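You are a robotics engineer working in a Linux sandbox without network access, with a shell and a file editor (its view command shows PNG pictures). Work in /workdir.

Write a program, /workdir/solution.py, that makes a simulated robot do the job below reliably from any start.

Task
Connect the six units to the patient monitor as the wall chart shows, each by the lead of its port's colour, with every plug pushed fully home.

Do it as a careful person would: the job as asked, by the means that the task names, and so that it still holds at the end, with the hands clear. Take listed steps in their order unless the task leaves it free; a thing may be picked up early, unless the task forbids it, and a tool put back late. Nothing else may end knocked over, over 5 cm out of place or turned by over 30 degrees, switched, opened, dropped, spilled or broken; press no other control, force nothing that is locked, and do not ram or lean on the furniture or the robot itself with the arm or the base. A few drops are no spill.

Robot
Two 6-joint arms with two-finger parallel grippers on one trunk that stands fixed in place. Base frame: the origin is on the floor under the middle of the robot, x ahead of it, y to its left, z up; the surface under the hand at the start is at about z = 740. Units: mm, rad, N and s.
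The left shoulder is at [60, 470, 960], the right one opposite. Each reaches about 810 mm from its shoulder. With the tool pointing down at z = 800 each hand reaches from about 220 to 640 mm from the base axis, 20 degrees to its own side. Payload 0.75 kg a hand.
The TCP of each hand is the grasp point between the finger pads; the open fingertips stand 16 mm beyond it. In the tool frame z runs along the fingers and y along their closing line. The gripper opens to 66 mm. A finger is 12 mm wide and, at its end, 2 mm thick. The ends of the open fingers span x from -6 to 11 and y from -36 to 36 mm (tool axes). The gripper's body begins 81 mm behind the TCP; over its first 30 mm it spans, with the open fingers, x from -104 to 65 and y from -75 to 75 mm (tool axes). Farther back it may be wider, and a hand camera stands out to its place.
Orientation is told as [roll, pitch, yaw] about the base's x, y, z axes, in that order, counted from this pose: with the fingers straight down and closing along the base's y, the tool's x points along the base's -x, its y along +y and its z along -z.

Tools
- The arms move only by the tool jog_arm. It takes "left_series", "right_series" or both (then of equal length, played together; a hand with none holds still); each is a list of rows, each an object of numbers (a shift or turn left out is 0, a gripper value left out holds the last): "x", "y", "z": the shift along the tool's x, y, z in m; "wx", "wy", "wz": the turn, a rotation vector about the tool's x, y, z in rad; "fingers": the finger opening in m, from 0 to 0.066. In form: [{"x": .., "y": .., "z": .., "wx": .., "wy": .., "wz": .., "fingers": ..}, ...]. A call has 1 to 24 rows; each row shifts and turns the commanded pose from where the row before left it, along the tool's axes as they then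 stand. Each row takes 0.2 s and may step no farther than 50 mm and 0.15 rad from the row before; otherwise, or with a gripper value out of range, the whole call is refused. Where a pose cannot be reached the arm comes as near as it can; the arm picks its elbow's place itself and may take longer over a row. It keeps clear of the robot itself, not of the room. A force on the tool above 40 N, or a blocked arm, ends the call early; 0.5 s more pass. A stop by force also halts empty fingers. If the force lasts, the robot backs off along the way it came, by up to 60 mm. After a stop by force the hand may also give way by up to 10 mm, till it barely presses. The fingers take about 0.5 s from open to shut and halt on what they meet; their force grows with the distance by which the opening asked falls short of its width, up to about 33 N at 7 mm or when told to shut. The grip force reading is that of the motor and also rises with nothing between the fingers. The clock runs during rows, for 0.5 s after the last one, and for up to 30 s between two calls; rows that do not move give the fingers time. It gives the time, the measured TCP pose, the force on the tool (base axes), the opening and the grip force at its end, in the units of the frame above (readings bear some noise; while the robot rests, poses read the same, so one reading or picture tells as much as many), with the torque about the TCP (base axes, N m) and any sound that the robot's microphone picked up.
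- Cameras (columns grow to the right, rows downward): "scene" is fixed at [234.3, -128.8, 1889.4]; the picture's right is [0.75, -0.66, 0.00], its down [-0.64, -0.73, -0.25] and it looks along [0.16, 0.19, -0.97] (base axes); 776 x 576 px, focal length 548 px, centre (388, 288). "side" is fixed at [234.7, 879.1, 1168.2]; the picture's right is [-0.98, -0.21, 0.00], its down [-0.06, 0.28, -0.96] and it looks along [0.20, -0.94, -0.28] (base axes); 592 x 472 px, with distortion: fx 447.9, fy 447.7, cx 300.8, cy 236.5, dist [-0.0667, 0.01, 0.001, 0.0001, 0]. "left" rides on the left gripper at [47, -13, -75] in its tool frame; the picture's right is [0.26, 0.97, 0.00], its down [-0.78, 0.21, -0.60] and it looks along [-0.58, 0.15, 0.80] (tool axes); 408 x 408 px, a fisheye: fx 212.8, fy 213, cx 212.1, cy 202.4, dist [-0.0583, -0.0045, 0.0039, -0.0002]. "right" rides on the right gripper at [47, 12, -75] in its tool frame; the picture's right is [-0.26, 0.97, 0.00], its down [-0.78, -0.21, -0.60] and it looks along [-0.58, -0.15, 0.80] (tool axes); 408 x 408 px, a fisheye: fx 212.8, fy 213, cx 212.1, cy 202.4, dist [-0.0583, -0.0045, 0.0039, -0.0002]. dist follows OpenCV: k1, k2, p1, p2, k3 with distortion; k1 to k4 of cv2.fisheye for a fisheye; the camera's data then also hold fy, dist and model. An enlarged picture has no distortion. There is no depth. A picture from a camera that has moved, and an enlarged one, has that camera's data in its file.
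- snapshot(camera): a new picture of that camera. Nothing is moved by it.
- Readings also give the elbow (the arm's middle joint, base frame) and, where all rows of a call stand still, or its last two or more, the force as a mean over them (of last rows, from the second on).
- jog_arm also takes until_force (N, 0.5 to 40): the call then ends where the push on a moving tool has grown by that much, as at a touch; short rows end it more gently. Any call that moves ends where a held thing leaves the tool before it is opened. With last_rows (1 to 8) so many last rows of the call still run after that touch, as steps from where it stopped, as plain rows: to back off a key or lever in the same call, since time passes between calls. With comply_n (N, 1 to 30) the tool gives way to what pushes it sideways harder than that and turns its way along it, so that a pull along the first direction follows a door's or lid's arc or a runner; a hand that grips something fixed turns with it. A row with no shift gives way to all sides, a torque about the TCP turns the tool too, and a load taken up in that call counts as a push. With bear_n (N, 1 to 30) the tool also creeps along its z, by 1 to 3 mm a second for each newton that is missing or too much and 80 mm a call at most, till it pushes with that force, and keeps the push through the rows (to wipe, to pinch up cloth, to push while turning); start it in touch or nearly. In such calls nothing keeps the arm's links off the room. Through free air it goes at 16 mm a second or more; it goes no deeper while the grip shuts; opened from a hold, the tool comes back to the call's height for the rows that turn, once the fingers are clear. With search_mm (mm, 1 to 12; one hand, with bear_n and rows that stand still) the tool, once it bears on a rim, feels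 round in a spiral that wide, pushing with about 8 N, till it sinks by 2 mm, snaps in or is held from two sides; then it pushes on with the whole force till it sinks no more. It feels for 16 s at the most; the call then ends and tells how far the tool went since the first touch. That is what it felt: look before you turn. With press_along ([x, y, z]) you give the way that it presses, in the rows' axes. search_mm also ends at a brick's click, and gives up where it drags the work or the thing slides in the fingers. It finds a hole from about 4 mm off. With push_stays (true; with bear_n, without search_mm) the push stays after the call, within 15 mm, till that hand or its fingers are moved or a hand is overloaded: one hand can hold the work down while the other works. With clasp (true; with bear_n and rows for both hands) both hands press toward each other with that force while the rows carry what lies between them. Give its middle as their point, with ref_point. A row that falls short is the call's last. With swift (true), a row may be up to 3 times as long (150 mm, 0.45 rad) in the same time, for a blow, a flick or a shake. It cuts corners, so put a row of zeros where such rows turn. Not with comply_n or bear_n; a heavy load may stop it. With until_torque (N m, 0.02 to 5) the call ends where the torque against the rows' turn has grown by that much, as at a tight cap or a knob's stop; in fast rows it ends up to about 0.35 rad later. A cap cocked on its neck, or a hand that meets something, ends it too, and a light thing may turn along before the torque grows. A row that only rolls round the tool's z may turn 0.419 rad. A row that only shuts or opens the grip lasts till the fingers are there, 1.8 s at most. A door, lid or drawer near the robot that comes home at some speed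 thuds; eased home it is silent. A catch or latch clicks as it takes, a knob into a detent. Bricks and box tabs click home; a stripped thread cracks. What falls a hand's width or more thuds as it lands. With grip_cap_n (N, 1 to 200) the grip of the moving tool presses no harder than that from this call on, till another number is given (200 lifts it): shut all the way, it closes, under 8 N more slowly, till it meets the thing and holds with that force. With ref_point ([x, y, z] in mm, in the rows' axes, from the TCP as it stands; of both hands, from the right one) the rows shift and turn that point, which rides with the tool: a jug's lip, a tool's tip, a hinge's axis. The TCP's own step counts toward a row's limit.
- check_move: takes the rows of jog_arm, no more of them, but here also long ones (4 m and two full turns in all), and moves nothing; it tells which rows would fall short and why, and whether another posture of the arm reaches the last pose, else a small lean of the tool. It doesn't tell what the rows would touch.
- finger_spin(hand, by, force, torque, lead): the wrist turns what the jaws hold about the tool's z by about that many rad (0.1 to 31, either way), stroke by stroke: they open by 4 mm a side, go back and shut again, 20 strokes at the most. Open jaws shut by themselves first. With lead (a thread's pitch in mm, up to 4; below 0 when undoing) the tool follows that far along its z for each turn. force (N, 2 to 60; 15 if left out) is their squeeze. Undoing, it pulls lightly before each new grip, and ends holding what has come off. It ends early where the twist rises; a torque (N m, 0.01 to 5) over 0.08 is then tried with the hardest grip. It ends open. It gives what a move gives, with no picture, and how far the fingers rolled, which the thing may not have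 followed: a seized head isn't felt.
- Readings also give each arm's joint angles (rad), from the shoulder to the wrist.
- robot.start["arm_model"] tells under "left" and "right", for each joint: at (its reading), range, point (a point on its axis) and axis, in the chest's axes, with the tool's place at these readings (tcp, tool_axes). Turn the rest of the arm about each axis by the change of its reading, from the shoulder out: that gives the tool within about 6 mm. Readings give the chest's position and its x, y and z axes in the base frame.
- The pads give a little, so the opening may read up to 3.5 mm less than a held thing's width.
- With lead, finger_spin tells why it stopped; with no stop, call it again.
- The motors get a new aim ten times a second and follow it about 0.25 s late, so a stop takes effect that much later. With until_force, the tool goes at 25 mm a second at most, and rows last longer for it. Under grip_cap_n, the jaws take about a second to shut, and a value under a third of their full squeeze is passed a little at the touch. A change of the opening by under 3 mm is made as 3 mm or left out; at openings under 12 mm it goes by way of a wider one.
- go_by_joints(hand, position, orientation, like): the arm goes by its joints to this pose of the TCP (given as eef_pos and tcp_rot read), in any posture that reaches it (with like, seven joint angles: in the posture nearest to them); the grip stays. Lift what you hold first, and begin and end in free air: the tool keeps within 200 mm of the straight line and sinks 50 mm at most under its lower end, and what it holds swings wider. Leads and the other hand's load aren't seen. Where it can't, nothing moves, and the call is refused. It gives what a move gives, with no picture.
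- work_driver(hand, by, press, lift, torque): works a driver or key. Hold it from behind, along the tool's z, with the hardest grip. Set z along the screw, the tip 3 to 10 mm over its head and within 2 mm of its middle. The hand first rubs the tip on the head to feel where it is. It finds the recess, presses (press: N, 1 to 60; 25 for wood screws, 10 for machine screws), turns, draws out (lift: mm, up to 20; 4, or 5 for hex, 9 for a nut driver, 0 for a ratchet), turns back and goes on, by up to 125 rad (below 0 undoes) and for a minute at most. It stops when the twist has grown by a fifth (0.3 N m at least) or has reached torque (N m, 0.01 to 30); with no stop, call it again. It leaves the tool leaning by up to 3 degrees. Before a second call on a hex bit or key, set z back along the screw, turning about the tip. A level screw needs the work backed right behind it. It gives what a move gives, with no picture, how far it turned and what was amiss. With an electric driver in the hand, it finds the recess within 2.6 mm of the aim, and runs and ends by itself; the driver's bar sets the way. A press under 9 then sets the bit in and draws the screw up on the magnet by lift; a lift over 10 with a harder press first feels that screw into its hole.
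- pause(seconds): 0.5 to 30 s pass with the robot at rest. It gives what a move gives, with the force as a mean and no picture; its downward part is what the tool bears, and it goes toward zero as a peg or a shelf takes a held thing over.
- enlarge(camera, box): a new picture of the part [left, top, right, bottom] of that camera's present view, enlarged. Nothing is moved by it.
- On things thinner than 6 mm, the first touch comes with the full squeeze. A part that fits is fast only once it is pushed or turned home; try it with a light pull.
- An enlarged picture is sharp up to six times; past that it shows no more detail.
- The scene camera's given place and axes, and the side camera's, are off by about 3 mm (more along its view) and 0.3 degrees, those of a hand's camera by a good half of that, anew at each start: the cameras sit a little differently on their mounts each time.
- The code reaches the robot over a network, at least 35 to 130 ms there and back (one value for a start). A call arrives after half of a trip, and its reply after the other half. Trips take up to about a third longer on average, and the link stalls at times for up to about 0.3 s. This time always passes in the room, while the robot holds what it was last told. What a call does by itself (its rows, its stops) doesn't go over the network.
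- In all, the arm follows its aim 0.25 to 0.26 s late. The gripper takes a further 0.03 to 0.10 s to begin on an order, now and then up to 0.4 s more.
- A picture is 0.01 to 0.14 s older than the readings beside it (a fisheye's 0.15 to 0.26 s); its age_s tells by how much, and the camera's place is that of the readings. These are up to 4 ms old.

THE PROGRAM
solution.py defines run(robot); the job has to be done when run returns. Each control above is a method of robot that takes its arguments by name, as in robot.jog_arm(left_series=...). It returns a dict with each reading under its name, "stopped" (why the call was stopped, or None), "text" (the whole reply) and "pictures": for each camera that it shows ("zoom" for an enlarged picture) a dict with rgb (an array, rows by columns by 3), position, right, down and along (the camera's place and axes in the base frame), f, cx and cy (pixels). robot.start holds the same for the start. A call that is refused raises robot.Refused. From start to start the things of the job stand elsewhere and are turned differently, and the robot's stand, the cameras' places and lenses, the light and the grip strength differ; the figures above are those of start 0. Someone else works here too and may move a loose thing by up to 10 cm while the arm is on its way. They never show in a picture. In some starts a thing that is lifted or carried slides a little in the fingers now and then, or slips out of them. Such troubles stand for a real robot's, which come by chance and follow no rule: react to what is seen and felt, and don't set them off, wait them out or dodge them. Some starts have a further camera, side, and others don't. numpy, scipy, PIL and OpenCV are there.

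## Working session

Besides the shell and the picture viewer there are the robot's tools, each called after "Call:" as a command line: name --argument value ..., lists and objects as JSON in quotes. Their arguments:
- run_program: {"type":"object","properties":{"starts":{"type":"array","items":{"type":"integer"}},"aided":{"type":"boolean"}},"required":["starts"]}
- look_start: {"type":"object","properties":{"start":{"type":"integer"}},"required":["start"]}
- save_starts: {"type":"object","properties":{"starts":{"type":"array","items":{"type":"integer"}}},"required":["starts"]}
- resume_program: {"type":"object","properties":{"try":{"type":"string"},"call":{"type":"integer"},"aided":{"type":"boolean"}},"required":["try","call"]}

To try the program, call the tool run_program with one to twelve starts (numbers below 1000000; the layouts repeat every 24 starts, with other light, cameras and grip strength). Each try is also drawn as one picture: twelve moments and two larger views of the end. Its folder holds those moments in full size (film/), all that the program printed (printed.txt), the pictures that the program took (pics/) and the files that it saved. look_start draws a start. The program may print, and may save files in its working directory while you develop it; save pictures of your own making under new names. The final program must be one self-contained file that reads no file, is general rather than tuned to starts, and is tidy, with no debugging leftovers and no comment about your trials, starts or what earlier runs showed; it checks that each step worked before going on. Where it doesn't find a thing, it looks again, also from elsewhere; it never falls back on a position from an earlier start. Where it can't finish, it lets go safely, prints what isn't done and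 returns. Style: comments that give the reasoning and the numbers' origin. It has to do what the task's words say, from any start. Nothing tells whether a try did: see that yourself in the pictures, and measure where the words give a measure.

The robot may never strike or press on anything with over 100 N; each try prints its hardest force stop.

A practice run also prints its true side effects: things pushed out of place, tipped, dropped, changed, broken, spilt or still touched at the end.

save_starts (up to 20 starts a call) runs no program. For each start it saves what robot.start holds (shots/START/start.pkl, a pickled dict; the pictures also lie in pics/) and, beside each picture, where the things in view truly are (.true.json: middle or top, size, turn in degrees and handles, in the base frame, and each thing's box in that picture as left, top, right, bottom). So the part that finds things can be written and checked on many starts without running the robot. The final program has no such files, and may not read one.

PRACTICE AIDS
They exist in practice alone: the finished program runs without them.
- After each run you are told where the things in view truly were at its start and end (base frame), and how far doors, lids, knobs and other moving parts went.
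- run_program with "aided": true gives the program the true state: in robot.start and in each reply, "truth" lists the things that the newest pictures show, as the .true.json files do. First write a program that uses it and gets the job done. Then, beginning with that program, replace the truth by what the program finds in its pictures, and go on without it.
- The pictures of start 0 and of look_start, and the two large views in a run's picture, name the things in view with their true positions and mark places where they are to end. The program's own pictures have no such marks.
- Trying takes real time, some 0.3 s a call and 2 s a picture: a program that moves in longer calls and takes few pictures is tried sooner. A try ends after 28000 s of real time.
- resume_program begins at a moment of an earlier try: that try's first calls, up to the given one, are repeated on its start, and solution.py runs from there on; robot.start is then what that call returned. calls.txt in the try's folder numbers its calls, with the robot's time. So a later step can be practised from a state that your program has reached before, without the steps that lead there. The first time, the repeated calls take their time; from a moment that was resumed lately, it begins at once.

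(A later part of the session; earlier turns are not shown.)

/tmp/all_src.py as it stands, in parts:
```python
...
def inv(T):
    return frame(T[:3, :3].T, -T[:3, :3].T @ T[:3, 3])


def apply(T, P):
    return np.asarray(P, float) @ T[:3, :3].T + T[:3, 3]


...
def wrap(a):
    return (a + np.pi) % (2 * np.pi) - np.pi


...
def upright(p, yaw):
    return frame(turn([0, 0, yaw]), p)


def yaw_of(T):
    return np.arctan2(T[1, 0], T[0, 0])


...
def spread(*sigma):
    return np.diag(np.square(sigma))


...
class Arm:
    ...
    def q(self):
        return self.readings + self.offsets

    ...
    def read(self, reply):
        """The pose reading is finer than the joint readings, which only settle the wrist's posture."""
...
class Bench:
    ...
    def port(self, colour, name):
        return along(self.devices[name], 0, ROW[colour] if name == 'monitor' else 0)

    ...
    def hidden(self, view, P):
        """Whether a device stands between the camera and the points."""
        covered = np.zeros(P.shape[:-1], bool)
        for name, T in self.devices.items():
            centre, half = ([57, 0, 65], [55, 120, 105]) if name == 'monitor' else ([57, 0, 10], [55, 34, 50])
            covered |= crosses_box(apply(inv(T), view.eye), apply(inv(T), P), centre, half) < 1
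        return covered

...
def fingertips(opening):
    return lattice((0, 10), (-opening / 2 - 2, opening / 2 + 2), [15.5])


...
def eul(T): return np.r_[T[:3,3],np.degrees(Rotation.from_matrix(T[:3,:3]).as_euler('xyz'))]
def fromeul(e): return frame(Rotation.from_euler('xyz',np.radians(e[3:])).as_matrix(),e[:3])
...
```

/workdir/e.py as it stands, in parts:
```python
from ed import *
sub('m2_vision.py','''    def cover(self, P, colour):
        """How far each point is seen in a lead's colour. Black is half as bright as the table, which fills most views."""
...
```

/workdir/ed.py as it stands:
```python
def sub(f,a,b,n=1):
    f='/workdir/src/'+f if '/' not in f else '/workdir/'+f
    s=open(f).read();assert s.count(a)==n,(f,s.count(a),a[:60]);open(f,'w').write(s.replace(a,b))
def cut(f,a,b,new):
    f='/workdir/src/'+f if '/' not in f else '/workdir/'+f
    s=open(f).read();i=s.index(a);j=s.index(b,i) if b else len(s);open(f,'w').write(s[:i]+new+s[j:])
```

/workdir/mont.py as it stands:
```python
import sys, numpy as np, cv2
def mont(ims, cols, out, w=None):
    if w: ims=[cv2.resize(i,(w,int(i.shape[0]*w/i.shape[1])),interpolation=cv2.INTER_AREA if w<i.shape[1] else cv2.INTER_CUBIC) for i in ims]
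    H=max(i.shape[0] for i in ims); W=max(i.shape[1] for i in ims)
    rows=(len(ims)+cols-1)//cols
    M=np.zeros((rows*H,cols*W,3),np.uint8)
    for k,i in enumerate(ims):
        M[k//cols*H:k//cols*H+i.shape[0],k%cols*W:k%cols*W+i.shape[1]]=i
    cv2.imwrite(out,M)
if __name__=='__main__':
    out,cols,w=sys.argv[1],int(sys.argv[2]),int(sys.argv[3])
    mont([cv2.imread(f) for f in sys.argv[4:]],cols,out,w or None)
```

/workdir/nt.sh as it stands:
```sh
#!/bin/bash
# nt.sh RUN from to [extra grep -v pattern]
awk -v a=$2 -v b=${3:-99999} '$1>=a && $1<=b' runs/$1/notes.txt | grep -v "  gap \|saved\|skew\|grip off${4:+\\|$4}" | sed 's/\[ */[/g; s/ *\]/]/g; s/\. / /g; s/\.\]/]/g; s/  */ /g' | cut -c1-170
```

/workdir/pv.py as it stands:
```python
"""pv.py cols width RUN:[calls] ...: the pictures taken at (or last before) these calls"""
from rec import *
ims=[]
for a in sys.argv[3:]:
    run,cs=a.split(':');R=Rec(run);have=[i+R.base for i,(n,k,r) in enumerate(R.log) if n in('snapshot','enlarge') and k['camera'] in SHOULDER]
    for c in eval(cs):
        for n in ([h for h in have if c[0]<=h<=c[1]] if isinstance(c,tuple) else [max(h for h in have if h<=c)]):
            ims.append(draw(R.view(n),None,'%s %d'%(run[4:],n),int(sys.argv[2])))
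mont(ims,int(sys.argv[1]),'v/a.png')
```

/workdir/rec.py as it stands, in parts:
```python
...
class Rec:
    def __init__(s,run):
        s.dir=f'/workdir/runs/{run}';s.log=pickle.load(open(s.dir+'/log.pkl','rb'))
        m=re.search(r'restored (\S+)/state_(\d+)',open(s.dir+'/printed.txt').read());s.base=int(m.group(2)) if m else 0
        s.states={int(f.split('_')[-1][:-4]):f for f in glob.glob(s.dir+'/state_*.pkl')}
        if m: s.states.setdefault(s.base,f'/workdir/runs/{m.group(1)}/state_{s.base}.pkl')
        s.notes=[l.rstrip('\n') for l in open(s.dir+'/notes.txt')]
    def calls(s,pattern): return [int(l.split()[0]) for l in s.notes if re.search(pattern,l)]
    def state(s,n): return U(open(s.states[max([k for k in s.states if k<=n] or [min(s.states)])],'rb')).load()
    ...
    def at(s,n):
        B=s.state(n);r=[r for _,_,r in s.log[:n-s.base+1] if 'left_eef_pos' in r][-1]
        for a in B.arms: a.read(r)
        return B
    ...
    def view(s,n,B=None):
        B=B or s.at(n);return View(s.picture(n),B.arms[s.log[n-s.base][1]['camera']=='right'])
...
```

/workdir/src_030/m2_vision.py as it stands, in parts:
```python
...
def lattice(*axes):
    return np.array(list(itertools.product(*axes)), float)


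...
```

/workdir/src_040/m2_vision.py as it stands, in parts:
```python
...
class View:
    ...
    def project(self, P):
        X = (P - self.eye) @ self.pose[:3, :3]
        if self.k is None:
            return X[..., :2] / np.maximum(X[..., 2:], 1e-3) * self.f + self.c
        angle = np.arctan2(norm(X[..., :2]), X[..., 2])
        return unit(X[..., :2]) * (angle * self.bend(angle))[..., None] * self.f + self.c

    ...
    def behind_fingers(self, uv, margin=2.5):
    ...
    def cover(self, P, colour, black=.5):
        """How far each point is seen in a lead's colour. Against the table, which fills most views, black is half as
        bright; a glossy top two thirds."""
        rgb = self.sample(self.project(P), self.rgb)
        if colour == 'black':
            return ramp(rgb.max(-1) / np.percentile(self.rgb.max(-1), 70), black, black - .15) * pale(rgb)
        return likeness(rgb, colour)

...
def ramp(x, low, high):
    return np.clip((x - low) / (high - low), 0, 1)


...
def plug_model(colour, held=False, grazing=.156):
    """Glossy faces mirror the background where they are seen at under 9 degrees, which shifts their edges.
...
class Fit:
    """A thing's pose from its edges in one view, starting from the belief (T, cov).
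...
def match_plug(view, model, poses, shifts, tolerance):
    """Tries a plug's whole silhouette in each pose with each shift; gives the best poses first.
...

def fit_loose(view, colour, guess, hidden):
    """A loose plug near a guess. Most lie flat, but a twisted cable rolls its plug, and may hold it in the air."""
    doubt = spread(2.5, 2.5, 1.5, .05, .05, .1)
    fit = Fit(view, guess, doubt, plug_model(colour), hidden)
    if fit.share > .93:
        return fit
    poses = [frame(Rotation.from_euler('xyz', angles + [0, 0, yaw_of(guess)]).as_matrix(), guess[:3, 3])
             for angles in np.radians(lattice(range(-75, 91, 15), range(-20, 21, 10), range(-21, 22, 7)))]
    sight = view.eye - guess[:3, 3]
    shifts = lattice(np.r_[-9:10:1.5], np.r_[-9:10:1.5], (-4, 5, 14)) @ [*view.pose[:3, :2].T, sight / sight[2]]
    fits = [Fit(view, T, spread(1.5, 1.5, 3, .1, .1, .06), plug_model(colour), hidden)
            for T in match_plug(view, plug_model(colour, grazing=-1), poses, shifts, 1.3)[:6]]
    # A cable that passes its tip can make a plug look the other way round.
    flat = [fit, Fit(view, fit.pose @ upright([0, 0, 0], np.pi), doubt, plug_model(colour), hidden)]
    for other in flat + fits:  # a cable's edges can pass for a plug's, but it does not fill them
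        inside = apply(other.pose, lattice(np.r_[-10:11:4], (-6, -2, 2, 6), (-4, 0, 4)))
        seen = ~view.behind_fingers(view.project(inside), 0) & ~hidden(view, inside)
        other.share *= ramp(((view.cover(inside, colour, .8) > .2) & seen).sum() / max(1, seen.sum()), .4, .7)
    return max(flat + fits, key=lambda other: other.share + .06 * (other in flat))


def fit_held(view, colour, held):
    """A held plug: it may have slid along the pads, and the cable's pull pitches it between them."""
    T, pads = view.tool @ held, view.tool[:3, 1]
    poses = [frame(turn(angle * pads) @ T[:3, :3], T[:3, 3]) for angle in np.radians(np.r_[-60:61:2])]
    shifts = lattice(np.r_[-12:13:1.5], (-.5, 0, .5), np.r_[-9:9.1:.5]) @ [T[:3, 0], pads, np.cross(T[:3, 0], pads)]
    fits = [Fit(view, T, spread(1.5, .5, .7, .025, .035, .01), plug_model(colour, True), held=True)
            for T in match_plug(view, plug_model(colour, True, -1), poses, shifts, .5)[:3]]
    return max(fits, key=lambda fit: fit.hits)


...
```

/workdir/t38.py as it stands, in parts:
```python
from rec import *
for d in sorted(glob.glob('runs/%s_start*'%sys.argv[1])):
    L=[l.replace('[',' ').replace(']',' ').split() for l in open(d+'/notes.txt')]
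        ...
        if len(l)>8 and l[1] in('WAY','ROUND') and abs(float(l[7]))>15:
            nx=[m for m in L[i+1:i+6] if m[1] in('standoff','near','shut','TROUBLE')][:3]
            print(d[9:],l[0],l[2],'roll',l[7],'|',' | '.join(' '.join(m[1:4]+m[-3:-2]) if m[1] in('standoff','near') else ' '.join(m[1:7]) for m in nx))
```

```bash
cd /workdir && export OMP_NUM_THREADS=1; python3 - <<'E'
from ed import *
sub('m2_vision.py','''    if fit.share > .93:
        return fit
''','''    if fit.share > .93 and is_flat(fit.pose):
        return fit
''')
cut('m2_vision.py','''    fits = [Fit(view, T, spread(1.5, 1.5, 3, .1, .1, .06)''','''def fit_held''','''    poses = match_plug(view, plug_model(colour, grazing=-1), poses, shifts, 1.3)
    fits = [Fit(view, T, spread(1.5, 1.5, 3, .1, .1, .06), plug_model(colour), hidden)
            for T in poses[:6] + list(filter(is_flat, poses[6:]))[:2]]
    # A cable that passes its tip can make a plug look the other way round.
    fits += [fit, Fit(view, fit.pose @ upright([0, 0, 0], np.pi), doubt, plug_model(colour), hidden)]
    for fit in fits:  # a cable's edges can pass for a plug's, but it does not fill them
        inside = apply(fit.pose, lattice(np.r_[-10:11:4], (-6, -2, 2, 6), (-4, 0, 4)))
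        seen = ~view.behind_fingers(view.project(inside), 0) & ~hidden(view, inside)
        fit.share *= ramp(((view.cover(inside, colour, .8) > .2) & seen).sum() / max(1, seen.sum()), .4, .7)
    return max(fits, key=lambda fit: fit.share + .07 * is_flat(fit.pose))  # its mirror image has much the same outline


''')
sub('m2_vision.py','''def fit_loose(''','''def is_flat(plug):
    return abs(plug[2, 2]) > .99


def fit_loose(''')
E
cat > t39.py <<'E'
from rec import *
for run in ('039','040'):
  for d in sorted(glob.glob('runs/%s_start*'%run)):
    L=[l.replace('[',' ').replace(']',' ').replace(',',' ').split() for l in open(d+'/notes.txt')];R=None
    for i,l in enumerate(L):
        if len(l)>8 and l[1] in('WAY','ROUND') and abs(float(l[7]))>15:
            R=R or Rec(d[5:]);col=l[2];plug=fromeul(np.array(l[4:10],float));out=[]
            f=[m for m in L[:i] if m[1]=='fit' and m[2]==col and abs(float(m[8])-float(l[7]))<1.5 and abs(float(m[5])-float(l[4]))<2]
            nx=[m for m in L[i+1:i+3] if m[1]=='standoff'][:1]
            for m,g in ([(f[-1],upright([*plug[:2,3],746],yaw_of(plug)))] if f else [])+[(m,plug) for m in nx]:
                n=int(m[0]);B=R.at(n);B.home=B.home;v=R.view(n,B);fit=fit_loose(v,col,g,B.off_table if m[1]=='fit' else B.behind_seats)
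                out.append('%s was %s %s now %.2f %.0f'%(m[1],m[4] if m[1]=='fit' else m[3],m[-3],fit.share,eul(fit.pose)[3]))
            print(d[9:],l[0],col,' | '.join(out),flush=True)
E
python3 t39.py
```

```text
Traceback (most recent call last):
  File "/workdir/t39.py", line 11, in <module>
    n=int(m[0]);B=R.at(n);B.home=B.home;v=R.view(n,B);fit=fit_loose(v,col,g,B.off_table if m[1]=='fit' else B.behind_seats)
                                                          ~~~~~~~~~^^^^^^^^^^^^^^^^^^^^^^^^^^^^^^^^^^^^^^^^^^^^^^^^^^^^^^^^
  File "/tmp/all_src.py", line 618, in fit_loose
    fit = Fit(view, guess, doubt, plug_model(colour), hidden)
  File "/tmp/all_src.py", line 465, in __init__
    seen &= ~hidden(view, apply(self.pose, P))
             ~~~~~~^^^^^^^^^^^^^^^^^^^^^^^^^^^
  File "/tmp/all_src.py", line 1431, in off_table
    x, y, _ = np.moveaxis(apply(inv(self.floor()), P), -1, 0)
                                    ~~~~~~~~~~^^
  File "/tmp/all_src.py", line 1414, in floor
    return upright([*self.bench[:2, 3], self.table + BODY[2]], yaw_of(self.bench))
                     ^^^^^^^^^^
  File "/tmp/all_src.py", line 1080, in bench
    return self.devices['monitor'] if self.backed is None else self.backed
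                                      ^^^^^^^^^^^
AttributeError: 'Job' object has no attribute 'backed'
```

```bash
cd /workdir && export OMP_NUM_THREADS=1; sed -i 's/B.home=B.home;/B.backed=getattr(B,"backed",None);/' t39.py; python3 t39.py
```

```text
start27 218 orange fit was 0.88 -19 now 0.95 -17 | standoff was 0.88 -21. now 0.93 -21
start27 220 orange standoff was 0.99 -21. now 0.99 -21
start27 269 yellow fit was 0.97 -66 now 0.96 6 | standoff was 1.00 0. now 1.00 0
start28 324 yellow fit was 0.99 76 now 0.99 77 | standoff was 1.00 75. now 1.00 75
start28 557 black fit was 0.98 88 now 0.97 88 | standoff was 0.91 91. now 0.91 91
start30 402 blue standoff was 0.49 8. now 0.49 8
start30 467 blue fit was 0.98 39 now 0.97 39 | standoff was 0.98 38. now 0.98 38
start30 723 green fit was 0.85 -20 now 0.85 -20 | standoff was 0.80 -22. now 0.81 -21
start30 745 green fit was 0.94 -39 now 0.93 -40 | standoff was 0.80 -41. now 0.80 -41
start30 747 green standoff was 0.83 -30. now 0.83 -30
start30 749 green fit was 0.82 -31 now 0.81 -31 | standoff was 0.83 -29. now 0.83 -30
start30 774 green fit was 1.00 -31 now 1.00 -31 | standoff was 0.97 -37. now 0.97 -37
start31 278 yellow fit was 0.99 74 now 0.94 1 | standoff was 0.99 0. now 0.99 0
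start32 693 black fit was 0.98 88 now 0.85 4 | standoff was 1.00 90. now 1.00 90
start32 754 black fit was 0.80 -55 now 0.78 -60 | standoff was 0.62 90. now 0.62 90
start32 757 black standoff was 0.57 90. now 0.56 90
start33 227 orange fit was 0.81 -59 now 0.72 7 | standoff was 0.50 22. now 0.51 9
start33 238 orange fit was 0.84 -47 now 0.84 -45 | standoff was 0.49 50. now 0.45 -0
start33 458 blue fit was 0.88 94 now 0.89 94 | standoff was 0.98 90. now 0.98 90
start33 517 blue fit was 0.71 -86 now 0.67 97 | standoff was 0.00 -86. now 0.00 0
start37 688 green fit was 0.91 -41 now 0.92 -37 | standoff was 0.53 -57. now 0.68 114
start37 704 green fit was 0.90 43 now 0.90 43 | standoff was 0.63 -71. now 0.50 -73
start37 740 green fit was 0.84 -63 now 0.87 -58 | standoff was 1.00 -62. now 0.85 0
start37 777 green standoff was 0.00 -48. now 0.00 0
start37 815 green fit was 0.93 94 now 0.95 83 | standoff was 1.00 93. now 1.00 93
start39 403 orange fit was 0.85 95 now 0.80 97 | standoff was 0.67 97. now 0.67 97
start39 405 orange standoff was 0.69 97. now 0.69 97
start39 445 orange fit was 1.00 90 now 1.00 90 | standoff was 0.98 90. now 0.98 90
start41 339 yellow fit was 0.88 16 now 0.95 4 | standoff was 0.85 16. now 0.85 16
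start41 588 blue fit was 0.97 90 now 0.99 89 | standoff was 0.97 90. now 0.99 91
start41 645 blue fit was 0.99 -57 now 1.00 -58 | standoff was 0.88 -55. now 0.88 -55
start57 784 blue fit was 0.92 -40 now 0.88 28 | standoff was 0.33 -24. now 0.64 26
start62 209 orange fit was 0.99 88 now 0.99 88 | standoff was 0.98 90. now 1.00 90
start63 201 yellow fit was 0.99 -17 now 0.99 -17 | standoff was 1.00 -19. now 1.00 -18
start64 426 green fit was 0.96 75 now 0.90 -0 | standoff was 0.93 72. now 0.96 2
start65 303 yellow fit was 0.84 -54 now 0.97 5 | standoff was 0.99 1. now 0.99 1
start65 379 yellow fit was 0.89 28 now 0.90 25 | standoff was 0.88 26. now 0.88 27
start68 665 green fit was 0.89 69 now 0.92 -4 | standoff was 1.00 0. now 1.00 0
start70 261 yellow fit was 0.99 -74 now 0.97 -3 | standoff was 1.00 -1. now 1.00 -1
start71 450 black fit was 0.92 -53 now 0.96 69 | standoff was 0.94 1. now 0.93 1
```

```bash
cd /workdir && export OMP_NUM_THREADS=1; ./nt.sh 040_start70 150 420 "  fit\| port \|push\|slack" | cut -c1-130; python3 pv.py 4 330 "040_start70:[(206,216),(336,343),(360,366)]" "040_start67:[(368,375)]"
```

```text
155 harm {'yel>ora': 1.5, 'red>yel': 0.5, 'red>blu': 1.5, 'red>ora': 0.4, 'blu>ora': 1.5, 'gre>ora': 0.0, 'bla>gre': 2.0, 'ora>yel
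155 ORDER ('orange', 'yellow', 'green', 'black', 'blue', 'red')
161 WAY orange orange [424 172 748 0 1 -58] left [35 0 0 1] 
163 standoff 97 0.98 [0.1 1 1.3 0.3 -1.4 -0] [425 172 749 0 0 -58]
163 beside 0.1
165 near 89 0.97 [0.1 0.3 1.2 -0.3 0.6 -0] [425 172.5 750.6 0.1 0.7 -58.5]
167 shut 16.8 of 18.0 1
171 in hand 107 0.96 [-1 0.7 -0.2 -0.1 0.4 0.1] 16.8
187 STUCK orange orange [20.6 -6 2.2] roll -15
192 CHECK orange orange 91 0.80 [-12.9 0.5 0 -15.3 -0.2 -0.6] 1.00
198 shut 16.8 of 18.0 5.0
204 AGAIN stuck
209 CHECK orange orange 105 0.91 [-10.4 -0.4 -0.1 -16 0.2 0.4] 1.00
215 TROUBLE something lies under the fingers
226 WAY orange monitor [447 209 748 1 1 63] left [45 0 0 1] 
228 standoff 96 0.99 [0.2 0.3 1.4 -1.7 -2.1 -0.2] [447 209 750 -1 -2 63]
228 beside 0.12
230 near 127 1.00 [-0.8 -0 0.6 0.5 1.1 0.1] [446.8 208.1 750.4 -0.4 -0.5 63.3]
233 shut 16.8 of 18.0 1
236 in hand 105 0.94 [0.5 0.6 0.2 -0.2 -0.1 0.6] 16.8
253 HOME orange monitor [30.8 0.8 0.7] roll 0
261 WAY yellow monitor [360 167 743 -74 1 70] left [45 0 90 1] 
263 standoff 96 1.00 [2.1 -5.4 2.7 72.6 -0.8 -3.8] [360 169 749 -1 -3 70]
263 WAY yellow monitor [360 169 749 -1 -3 70] left [45 0 0 1] 
265 standoff 96 1.00 [0.3 0 -0.3 0 -0.5 -0.1] [360 170 749 -1 -4 70]
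265 beside 0.08
267 near 84 1.00 [-0.8 0.1 0.9 0.6 1.7 0.4] [359.7 169.1 749.7 -0.4 -2 70.2]
269 shut 16.8 of 18.0 1
272 in hand 144 0.94 [-0.1 0.6 1.1 -0.8 0.8 1.3] 16.8
290 HOME yellow monitor [31.2 0.9 -0] roll 0
298 WAY yellow yellow [313 341 744 -5 6 101] left [45 0 0 1] 
300 standoff 141 1.00 [-1.6 -0.5 5.6 4 -6.7 0.6] [313 340 749 -1 -1 102]
300 beside 0.18
302 near 84 1.00 [-0.5 0.3 0.7 -0.1 0.2 0] [312.7 339.6 750.1 -0.6 -0.4 102]
305 shut 16.8 of 18.0 1
308 in hand 140 0.90 [-0.7 0.6 0.5 -0.7 0.4 1.4] 16.8
328 HOME yellow yellow [30.4 0.7 -0.8] roll 0
337 ROUND green monitor [400 -140 749 -0 0 -89] left [45 0 0 6] [394 -111 -89] pivot
340 standoff 96 0.99 [0 1.8 -1.1 -0.3 -0.3 1.2] [402 -140 748 -1 0 -88]
340 beside 1.09
342 near 125 0.98 [-0.5 0.5 0.8 0.9 0.8 0.1] [402.8 -139.8 748.9 0.2 0.6 -87.5]
343 TROUBLE something lies under the fingers
359 ROUND green monitor [401 -143 749 0 -0 -88] left [45 0 0 6] [394 -113 -68] pivot
363 standoff 94 0.97 [0.3 2.1 -1.3 -1.2 -0.3 0.9] [403 -143 748 -1 -1 -87]
363 beside 0.81
365 near 125 0.99 [-0.5 -0.1 0.9 1 1.3 0.2] [402.9 -142.5 748.7 -0.1 0.3 -87.3]
366 TROUBLE something lies under the fingers
386 TUG green [401 -143 749 0 -0 -88] [399 -92 749 0 0 90] right [20 0 0 2] [497 -69 749 0 0 90]
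394 cable 2.0
413 ROUND green monitor [490 -121 749 -2 1 -95] right [20 1 0 6] [361 33 -95] 
415 standoff 82 0.81 [0.1 -0.2 1.3 2.5 0.1 0.5] [490 -121 750 1 1 -95]
415 beside 1.21
417 near 74 0.80 [-0.3 0.1 -0.2 -0.6 0.3 0.1] [489.7 -120.9 750.1 0.6 1.4 -94.8]
420 shut 16.8 of 18.0 6.5
```

View /workdir/v/a.png

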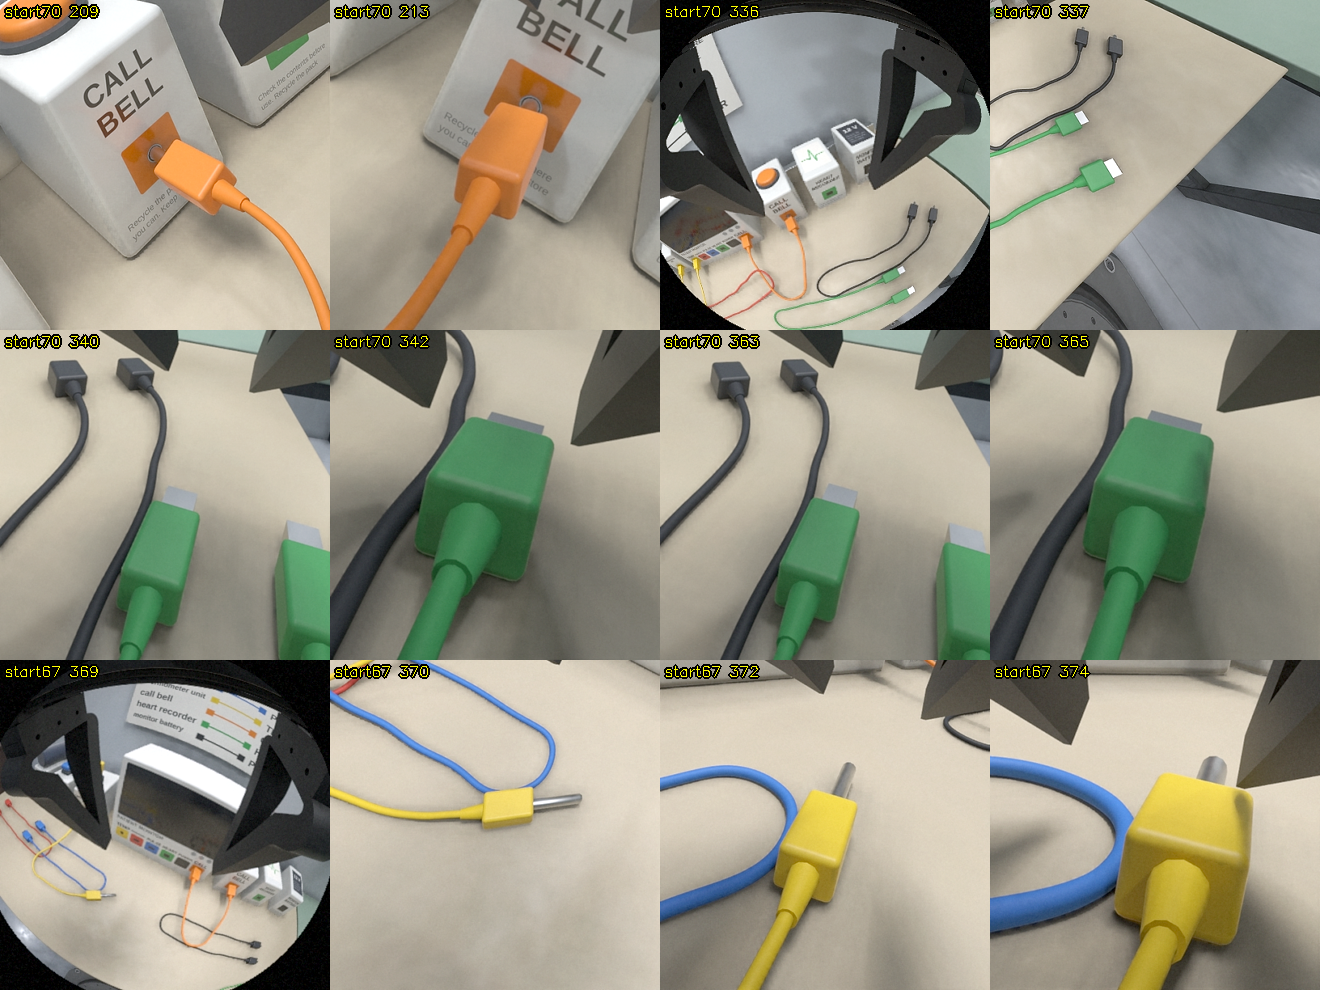

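```bash
cd /workdir && export OMP_NUM_THREADS=1; cat > t40.py <<'E'
from rec import *
for run,n in eval(sys.argv[1]):
    R=Rec(run)
    for m in (n-2,n-1,n,n+1):
        name,k,r=R.log[m]
        if 'left_eef_pos' not in r: continue
        B=R.at(m);h=k.get('hand') or ('left' if 'left_series' in k else 'right');a=B.arms[h=='right']
        print(run,m,name,'cmd',np.round(k.get('position',[0,0,0]),1),'read',r[h+'_eef_pos'],'tips z-table',(apply(a.pose,fingertips(a.opening))[:,2]-B.table).round(1),'F',a.force.round(),'q',a.q.round(2),r['time'])
E
python3 t40.py "[('040_start70',215),('040_start70',343),('040_start70',366),('040_start67',375),('040_start70',268)]"; grep -n "^LOW\|^HIGH" src/m1_geom.py
```

```text
040_start70 214 jog_arm cmd [0 0 0] read [546.2, -8.7, 804.2] tips z-table [55.  47.4 48.2 40.5] F [-4.  5.  3.] q [-0.93  1.1   0.81  0.86  0.85 -1.73] 356.3
040_start70 215 go_by_joints cmd [553.8 -19.1 813.9] read [550.7, -14.1, 802.2] tips z-table [53.4 45.3 46.5 38.4] F [-7. 11.  5.] q [-0.93  1.14  0.76  0.87  0.85 -1.73] 357.1
040_start70 216 go_by_joints cmd [554.5 -18.6 822.9] read [550.8, -14.2, 801.5] tips z-table [52.7 44.6 45.7 37.7] F [ 6. -9. -3.] q [-0.93  1.14  0.76  0.87  0.85 -1.73] 358.0
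040_start70 341 jog_arm cmd [0 0 0] read [398.7, -135.7, 769.2] tips z-table [24.3 23.7 17.2 16.6] F [-1.  1.  3.] q [-0.94  1.13  0.83 -0.74  0.63  1.07] 519.1
040_start70 343 go_by_joints cmd [ 401.6 -145.3  774.9] read [401.4, -139.1, 765.4] tips z-table [19.8 20.  12.7 13. ] F [-8. 12.  5.] q [-0.94  1.15  0.81 -0.72  0.61  1.06] 520.0
040_start70 344 go_by_joints cmd [ 405.4 -145.1  786.5] read [400.7, -140.4, 765.6] tips z-table [20.  20.2 13.  13.2] F [ 1. -2. -2.] q [-0.95  1.16  0.8  -0.72  0.61  1.06] 520.9
040_start70 364 jog_arm cmd [0 0 0] read [402.8, -141.2, 772.9] tips z-table [28.4 28.  21.1 20.7] F [-7.  9.  4.] q [-0.94  1.15  0.79 -0.77  0.63  1.09] 556.1
040_start70 366 go_by_joints cmd [ 400.9 -145.6  769.5] read [403.4, -140.4, 764.9] tips z-table [19.5 19.4 12.4 12.3] F [-7. 11.  8.] q [-0.94  1.16  0.78 -0.72  0.62  1.03] 557.1
040_start70 367 go_by_joints cmd [ 407.3 -146.4  786.1] read [403.6, -140.9, 765.4] tips z-table [20.  20.  12.9 12.9] F [ 5. -8. -3.] q [-0.94  1.17  0.78 -0.72  0.62  1.04] 557.9
040_start67 373 jog_arm cmd [0 0 0] read [403.3, 201.7, 761.7] tips z-table [24.  24.6 16.6 17.2] F [-3.  2.  5.] q [-0.59  0.52  2.28  0.46 -0.51 -0.18] 536.8
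040_start67 375 go_by_joints cmd [405.  196.2 753. ] read [407.8, 195.3, 758.2] tips z-table [21.  21.6 13.5 14.1] F [-1.  0. 10.] q [-0.59  0.55  2.25  0.45 -0.54 -0.17] 537.7
040_start67 376 go_by_joints cmd [412.  192.3 766.3] read [407.6, 195.0, 757.2] tips z-table [20.2 20.5 12.7 13. ] F [-1. -1. -3.] q [-0.59  0.55  2.25  0.45 -0.54 -0.18] 538.5
040_start70 266 jog_arm cmd [0 0 0] read [363.6, 158.9, 775.6] tips z-table [25.1 24.3 17.6 16.8] F [-4.  7.  4.] q [-1.07  0.91  1.33  0.61  1.53 -2.53] 420.6
040_start70 268 go_by_joints cmd [362.9 160.1 762.4] read [361.8, 160.8, 760.3] tips z-table [9.5 9.2 2.1 1.8] F [ 0. -1.  2.] q [-1.06  0.93  1.34  0.6   1.49 -2.53] 421.6
040_start70 269 jog_arm cmd [0 0 0] read [361.3, 160.6, 759.6] tips z-table [8.7 8.5 1.3 1.2] F [-1.  1.  4.] q [-1.06  0.93  1.34  0.6   1.49 -2.53] 423.1
123:LOW = np.array([-3.05, -1.81, .04, -3.05, -1.83, -3.05])
124:HIGH = np.array([3.05, 1.22, 3.10, 3.05, 2.19, 3.05])
```

```bash
cd /workdir && export OMP_NUM_THREADS=1; cat > t41.py <<'E'
from rec import *
rows=[]
for d in sorted(glob.glob('runs/%s_start*'%sys.argv[1])):
    R=Rec(d[5:]);L=[l.replace('[',' ').replace(']',' ').split() for l in R.notes];B=R.state(200)
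    for i,l in enumerate(L):
        if l[1]=='near' and float(l[3])>.8:
            n=int(l[0]);plug=fromeul(np.array(l[-6:],float));out=[]
            for m in (n-1,n+1,n+2):
                name,k,r=R.log[m]
                if m>n and name!='go_by_joints': break
                h=k.get('hand') or ('left' if 'left_series' in k else 'right');a=B.arms[h=='right'];a.read(r)
                p=apply(inv(plug)@a.pose,[10,0,15.5]);out.append(p)
            rows.append((abs(out[1][1]),d[9:],n,a.opening,np.round(out,1).tolist(),a.q[[1,4]].round(2),L[i+1][1:4]))
rows.sort(key=lambda r:-r[0]);print(len(rows),np.percentile([r[0] for r in rows],[50,75,90,95]))
for r in rows[:14]+[r for r in rows[14:] if r[-1][0]=='TROUBLE']: print(*r[1:])
E
python3 t41.py 040
```

```text
190 [0.75 1.46 2.21 2.61]
start59 508 27.9 [[-3.8, -6.0, 12.3], [-3.8, -6.1, 12.4], [-3.8, -6.1, 12.4]] [0.49 1.17] ['TROUBLE', 'a', 'move']
start62 213 25.8 [[-2.2, 7.0, -0.1], [-0.5, -5.6, -0.2], [-2.8, -6.2, -0.8]] [0.97 1.41] ['shut', '13.0', 'of']
start70 365 25.2 [[1.5, 4.5, 14.1], [0.2, 5.3, 5.5], [0.8, 5.5, 6.1]] [1.17 0.62] ['TROUBLE', 'something', 'lies']
start68 395 24.8 [[-3.8, -1.5, 13.3], [1.6, 4.2, 2.2], [-2.5, -0.2, -1.5]] [0.99 1.38] ['shut', '17.0', 'of']
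start70 342 24.8 [[-1.9, 0.4, 9.9], [1.6, 3.6, 5.8], [2.8, 2.8, 6.1]] [1.16 0.61] ['TROUBLE', 'something', 'lies']
start71 776 25.3 [[0.4, -0.2, 11.4], [0.2, 3.4, 0.3], [1.6, -2.3, -8.2]] [1.14 1.52] ['shut', '16.8', 'of']
start71 188 27.6 [[-2.3, -8.8, 11.6], [-5.5, 3.0, 0.6], [-5.6, 2.6, 0.4]] [1.12 0.78] ['shut', '17.5', 'of']
start67 391 24.9 [[0.2, -0.3, 9.3], [1.2, 2.8, -2.5], [1.8, 1.2, -3.5]] [0.57 0.54] ['shut', '17.1', 'of']
start63 206 23.8 [[0.7, 3.3, 9.2], [-3.1, -2.6, -3.3], [0.3, -0.2, -7.7]] [ 0.59 -0.98] ['shut', '12.8', 'of']
start63 826 25.2 [[-4.8, 0.7, 13.6], [-3.4, -2.6, -4.1], [-1.7, 3.0, -1.8]] [0.52 0.62] ['shut', '17.1', 'of']
start69 440 26.9 [[-4.8, -2.7, 13.3], [-7.9, -2.6, 2.1], [-5.5, 1.5, -0.0]] [0.36 0.68] ['shut', '18.1', 'of']
start63 774 25.2 [[-2.6, -0.7, 12.7], [-3.3, 2.6, -3.1], [-3.0, -0.1, -3.9]] [0.53 0.66] ['shut', '16.8', 'of']
start62 544 29.9 [[3.4, -0.2, 7.4], [-0.5, 2.5, -4.6], [-0.7, -1.0, -6.8]] [0.94 1.26] ['shut', '16.8', 'of']
start70 514 25.2 [[-3.1, -1.3, 11.3], [-3.4, 2.5, 0.9], [-2.3, -1.8, -3.1]] [0.84 1.13] ['shut', '16.8', 'of']
start59 530 27.9 [[0.8, -4.6, 10.8], [-3.9, -0.6, 0.0], [-3.5, -0.1, 0.1]] [0.52 1.11] ['TROUBLE', 'a', 'move']
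```

```bash
cd /workdir && export OMP_NUM_THREADS=1; cat > t42.py <<'E'
from rec import *
for run in sys.argv[1:]:
  for d in sorted(glob.glob('runs/%s_start*'%run)):
    R=Rec(d[5:]);L=[l.replace('[',' ').replace(']',' ').split() for l in R.notes]
    for i,l in enumerate(L):
        if len(l)>8 and l[1] in('WAY','ROUND'):
            n=int(l[0]);B=R.state(n);plug=fromeul(np.array(l[4:10],float))
            for key in B.home:
                x,y,_=apply(inv(B.port(*key)),plug[:3,3])
                if -150<x and abs(y)<28:
                    nx=[m for m in L[i+1:] if m[1] in('HOME','STUCK','TROUBLE','WAY','ROUND')][:1]
                    print(d[5:],n,l[1],l[2],l[3],key,'%.0f %.0f'%(x,y),'head %.0f'%np.degrees(wrap(yaw_of(plug)-yaw_of(B.port(*key)))),' '.join(nx[0][:8]) if nx else '')
E
python3 t42.py 039 040
```

```text
039_start28 557 WAY black monitor ('orange', 'monitor') -118 26 head 51 583 HOME black monitor 11. -0.2 -0.2 roll
039_start30 366 WAY blue monitor ('yellow', 'monitor') -119 13 head 93 371 TROUBLE something lies under the fingers
039_start30 399 WAY blue monitor ('yellow', 'monitor') -117 8 head 89 402 WAY blue monitor 379. 207. 743. 18.
039_start30 402 WAY blue monitor ('yellow', 'monitor') -121 14 head 94 404 TROUBLE the blue plug is no longer
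039_start30 467 WAY blue monitor ('orange', 'monitor') -119 -27 head -82 502 STUCK blue monitor 7.1 -1.8 -5.1 roll
039_start30 634 WAY black monitor ('orange', 'orange') -128 -24 head -79 659 HOME black monitor 9.8 0.6 0.1 roll
039_start30 747 ROUND green monitor ('orange', 'orange') -118 25 head -140 749 ROUND green monitor 359. -94. 751. -30.
039_start30 749 ROUND green monitor ('orange', 'orange') -118 25 head -143 774 WAY green monitor 302. 1. 746. -31.
039_start31 533 ROUND green monitor ('orange', 'orange') -144 13 head -3 537 ROUND green monitor 415. -121. 746. 1.
039_start31 537 ROUND green monitor ('orange', 'orange') -143 11 head -1 555 TROUBLE the green plug is not seen
039_start32 754 WAY black black ('orange', 'orange') -129 27 head -78 757 WAY black black 420. -186. 750. 90.
039_start33 517 ROUND blue monitor ('yellow', 'monitor') -111 24 head -158 521 TROUBLE the blue plug is no longer
039_start37 815 ROUND green green ('orange', 'orange') -95 -26 head -156 835 TROUBLE the green plug is not seen
039_start41 339 WAY yellow monitor ('yellow', 'yellow') -74 22 head 69 370 HOME yellow monitor 30.8 0.3 -0.5 roll
039_start41 420 ROUND blue blue ('yellow', 'yellow') -97 -11 head 78 453 HOME blue blue 11.5 0.6 1.3 roll
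039_start41 505 ROUND blue monitor ('blue', 'blue') -71 10 head 13 521 ROUND blue monitor 486. 221. 744. 0.
039_start41 536 ROUND blue monitor ('yellow', 'monitor') -128 24 head -134 577 TROUBLE the blue plug sits askew in
039_start41 708 ROUND red monitor ('yellow', 'yellow') -79 22 head 16 717 TROUBLE the fingers shut on 3 mm,
039_start42 737 ROUND green monitor ('orange', 'monitor') -51 -22 head 31 745 TROUBLE something lies under the fingers
039_start42 752 ROUND green monitor ('orange', 'monitor') -50 -23 head 31 757 TROUBLE something lies under the fingers
039_start42 795 ROUND green monitor ('orange', 'orange') -87 17 head 35 800 TROUBLE something lies under the fingers
040_start57 395 ROUND blue blue ('yellow', 'monitor') -76 -1 head 48 402 TROUBLE the fingers shut on 2 mm,
040_start57 422 ROUND blue blue ('yellow', 'monitor') -59 -8 head 44 435 TROUBLE the left arm was stopped: stopped
040_start57 554 WAY blue blue ('yellow', 'yellow') -84 12 head 72 585 TROUBLE the blue plug is not seen
040_start57 554 WAY blue blue ('yellow', 'monitor') -83 8 head 80 585 TROUBLE the blue plug is not seen
040_start57 698 WAY blue blue ('yellow', 'monitor') -108 6 head 56 709 TROUBLE the blue plug is not seen
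040_start59 708 WAY green green ('black', 'black') -146 20 head -97 752 STUCK green green 10.3 -0.3 -0.7 roll
040_start63 477 ROUND black monitor ('green', 'green') -85 -18 head -55 495 ROUND black monitor 397. -243. 749. -3.
040_start63 495 ROUND black monitor ('green', 'green') -111 -16 head -61 513 ROUND black monitor 420. -274. 750. -3.
040_start63 716 WAY red red ('blue', 'blue') -125 14 head 80 739 HOME red red 9.4 0.5 0.9 roll
040_start65 379 ROUND yellow monitor ('yellow', 'yellow') -76 9 head 67 390 TROUBLE the right arm was stopped: stopped
040_start65 474 ROUND yellow monitor ('yellow', 'yellow') -44 26 head 56 511 HOME yellow monitor 29.1 1.2 0.2 roll
040_start65 601 ROUND blue monitor ('blue', 'blue') -69 8 head 17 621 TROUBLE the blue port of the blue
040_start67 445 WAY black monitor ('orange', 'orange') -147 -14 head -56 473 HOME black monitor 10.6 -1.4 0. roll
040_start67 536 ROUND green monitor ('black', 'monitor') -87 10 head 52 553 TROUBLE the green plug is not seen
040_start67 644 WAY green monitor ('black', 'monitor') -99 -22 head 7 669 HOME green monitor 14.9 -0.8 0.5 roll
040_start67 644 WAY green monitor ('orange', 'monitor') -99 14 head 7 669 HOME green monitor 14.9 -0.8 0.5 roll
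040_start71 772 ROUND black monitor ('green', 'green') -77 -22 head -80 790 ROUND black monitor 520. -248. 752. -3.
```

```bash
cd /workdir && export OMP_NUM_THREADS=1; ./nt.sh 040_start71 36 90 "  fit" | cut -c1-130 | tail -22; python3 pv.py 4 330 "040_start71:[(48,64)]"
```

```text
39 right [1.46 0.77 0.95 2.23 -1.38 -2] 468 1.00 [491.53 109.05 783.22 -0.24 -0.53 19.44]
39 [-0.13 -0.56 -0.11 1.26 0.53 3.83] [492.31 107.53 782.93 0 0 19.82] 742.9273062248142
41 right [1.37 0.94 0.54 2.41 -1.41 -0.89] 488 0.99 [492.28 108.23 783.55 0.03 -0.48 19.81]
41 [-0.11 -0.7 0.05 1.34 0.49 3.86] [491.85 107.06 783.1 0 0 19.72] 743.1042970880092
43 right [0.82 0.32 2.16 2.54 0.65 -1.76] 400 1.00 [493.2 105.55 782.1 0 0.41 20.15]
43 [-0.09 -0.74 0.03 1.31 0.51 3.77] [492.63 107.87 782.77 0 0 19.87] 742.7681760968156
45 green 68 [-28.16 -281.67 0.71 0 0.11 -5.5]
45 black 41 [82.83 -155.23 -0.49 0.01 -0.05 0.74]
45 orange 96 [-9.56 -179.88 1.35 0.03 0.09 -7.91]
47 black 96 [-59.51 -374.2 2.25 0.06 0.1 -25.63]
50 yellow 96 [16.92 190.66 -0.82 0.01 -0.05 -6.84]
50 blue 96 [61.87 276.78 -0.67 0.02 -0.06 -6.52]
50 TROUBLE the cameras find no place to look from
53 TROUBLE the cameras find no place to look from
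83 push 2 11 [-1.6 -0.6 -0.9 -0 0.1 -0.4] [-13 4 2] 1.00 18.4
84 push 2 14 [3.8 2.2 -0.3 0.2 -0.1 -0.1] [-13 6 2] 1.00 18.4
85 push 2 12.5 [9.9 4.5 -0.7 0.2 -0.2 0.6] [-14 10 3] 1.00 18.2
86 push 2 11.0 [10.2 4.1 -1.8 0.8 0.2 -0.1] [-16 12 4] 1.00 17.7
87 push 2 14.0 [16.5 5.8 -1 0.7 0.2 0.4] [-19 10 4] 1.00 17.9
88 push 2 12.5 [25.1 8.2 0.1 0.6 0.1 1.1] [-14 9 4] 1.00 17.9
89 push 2 11.0 [29.2 8.1 -3 0.9 0.2 0.9] [-14 12 4] 1.00 17.7
90 push 2 11.0 [31.5 8 -3.6 1.1 0.3 0.5] [-18 14 4] 1.00 17.2
```

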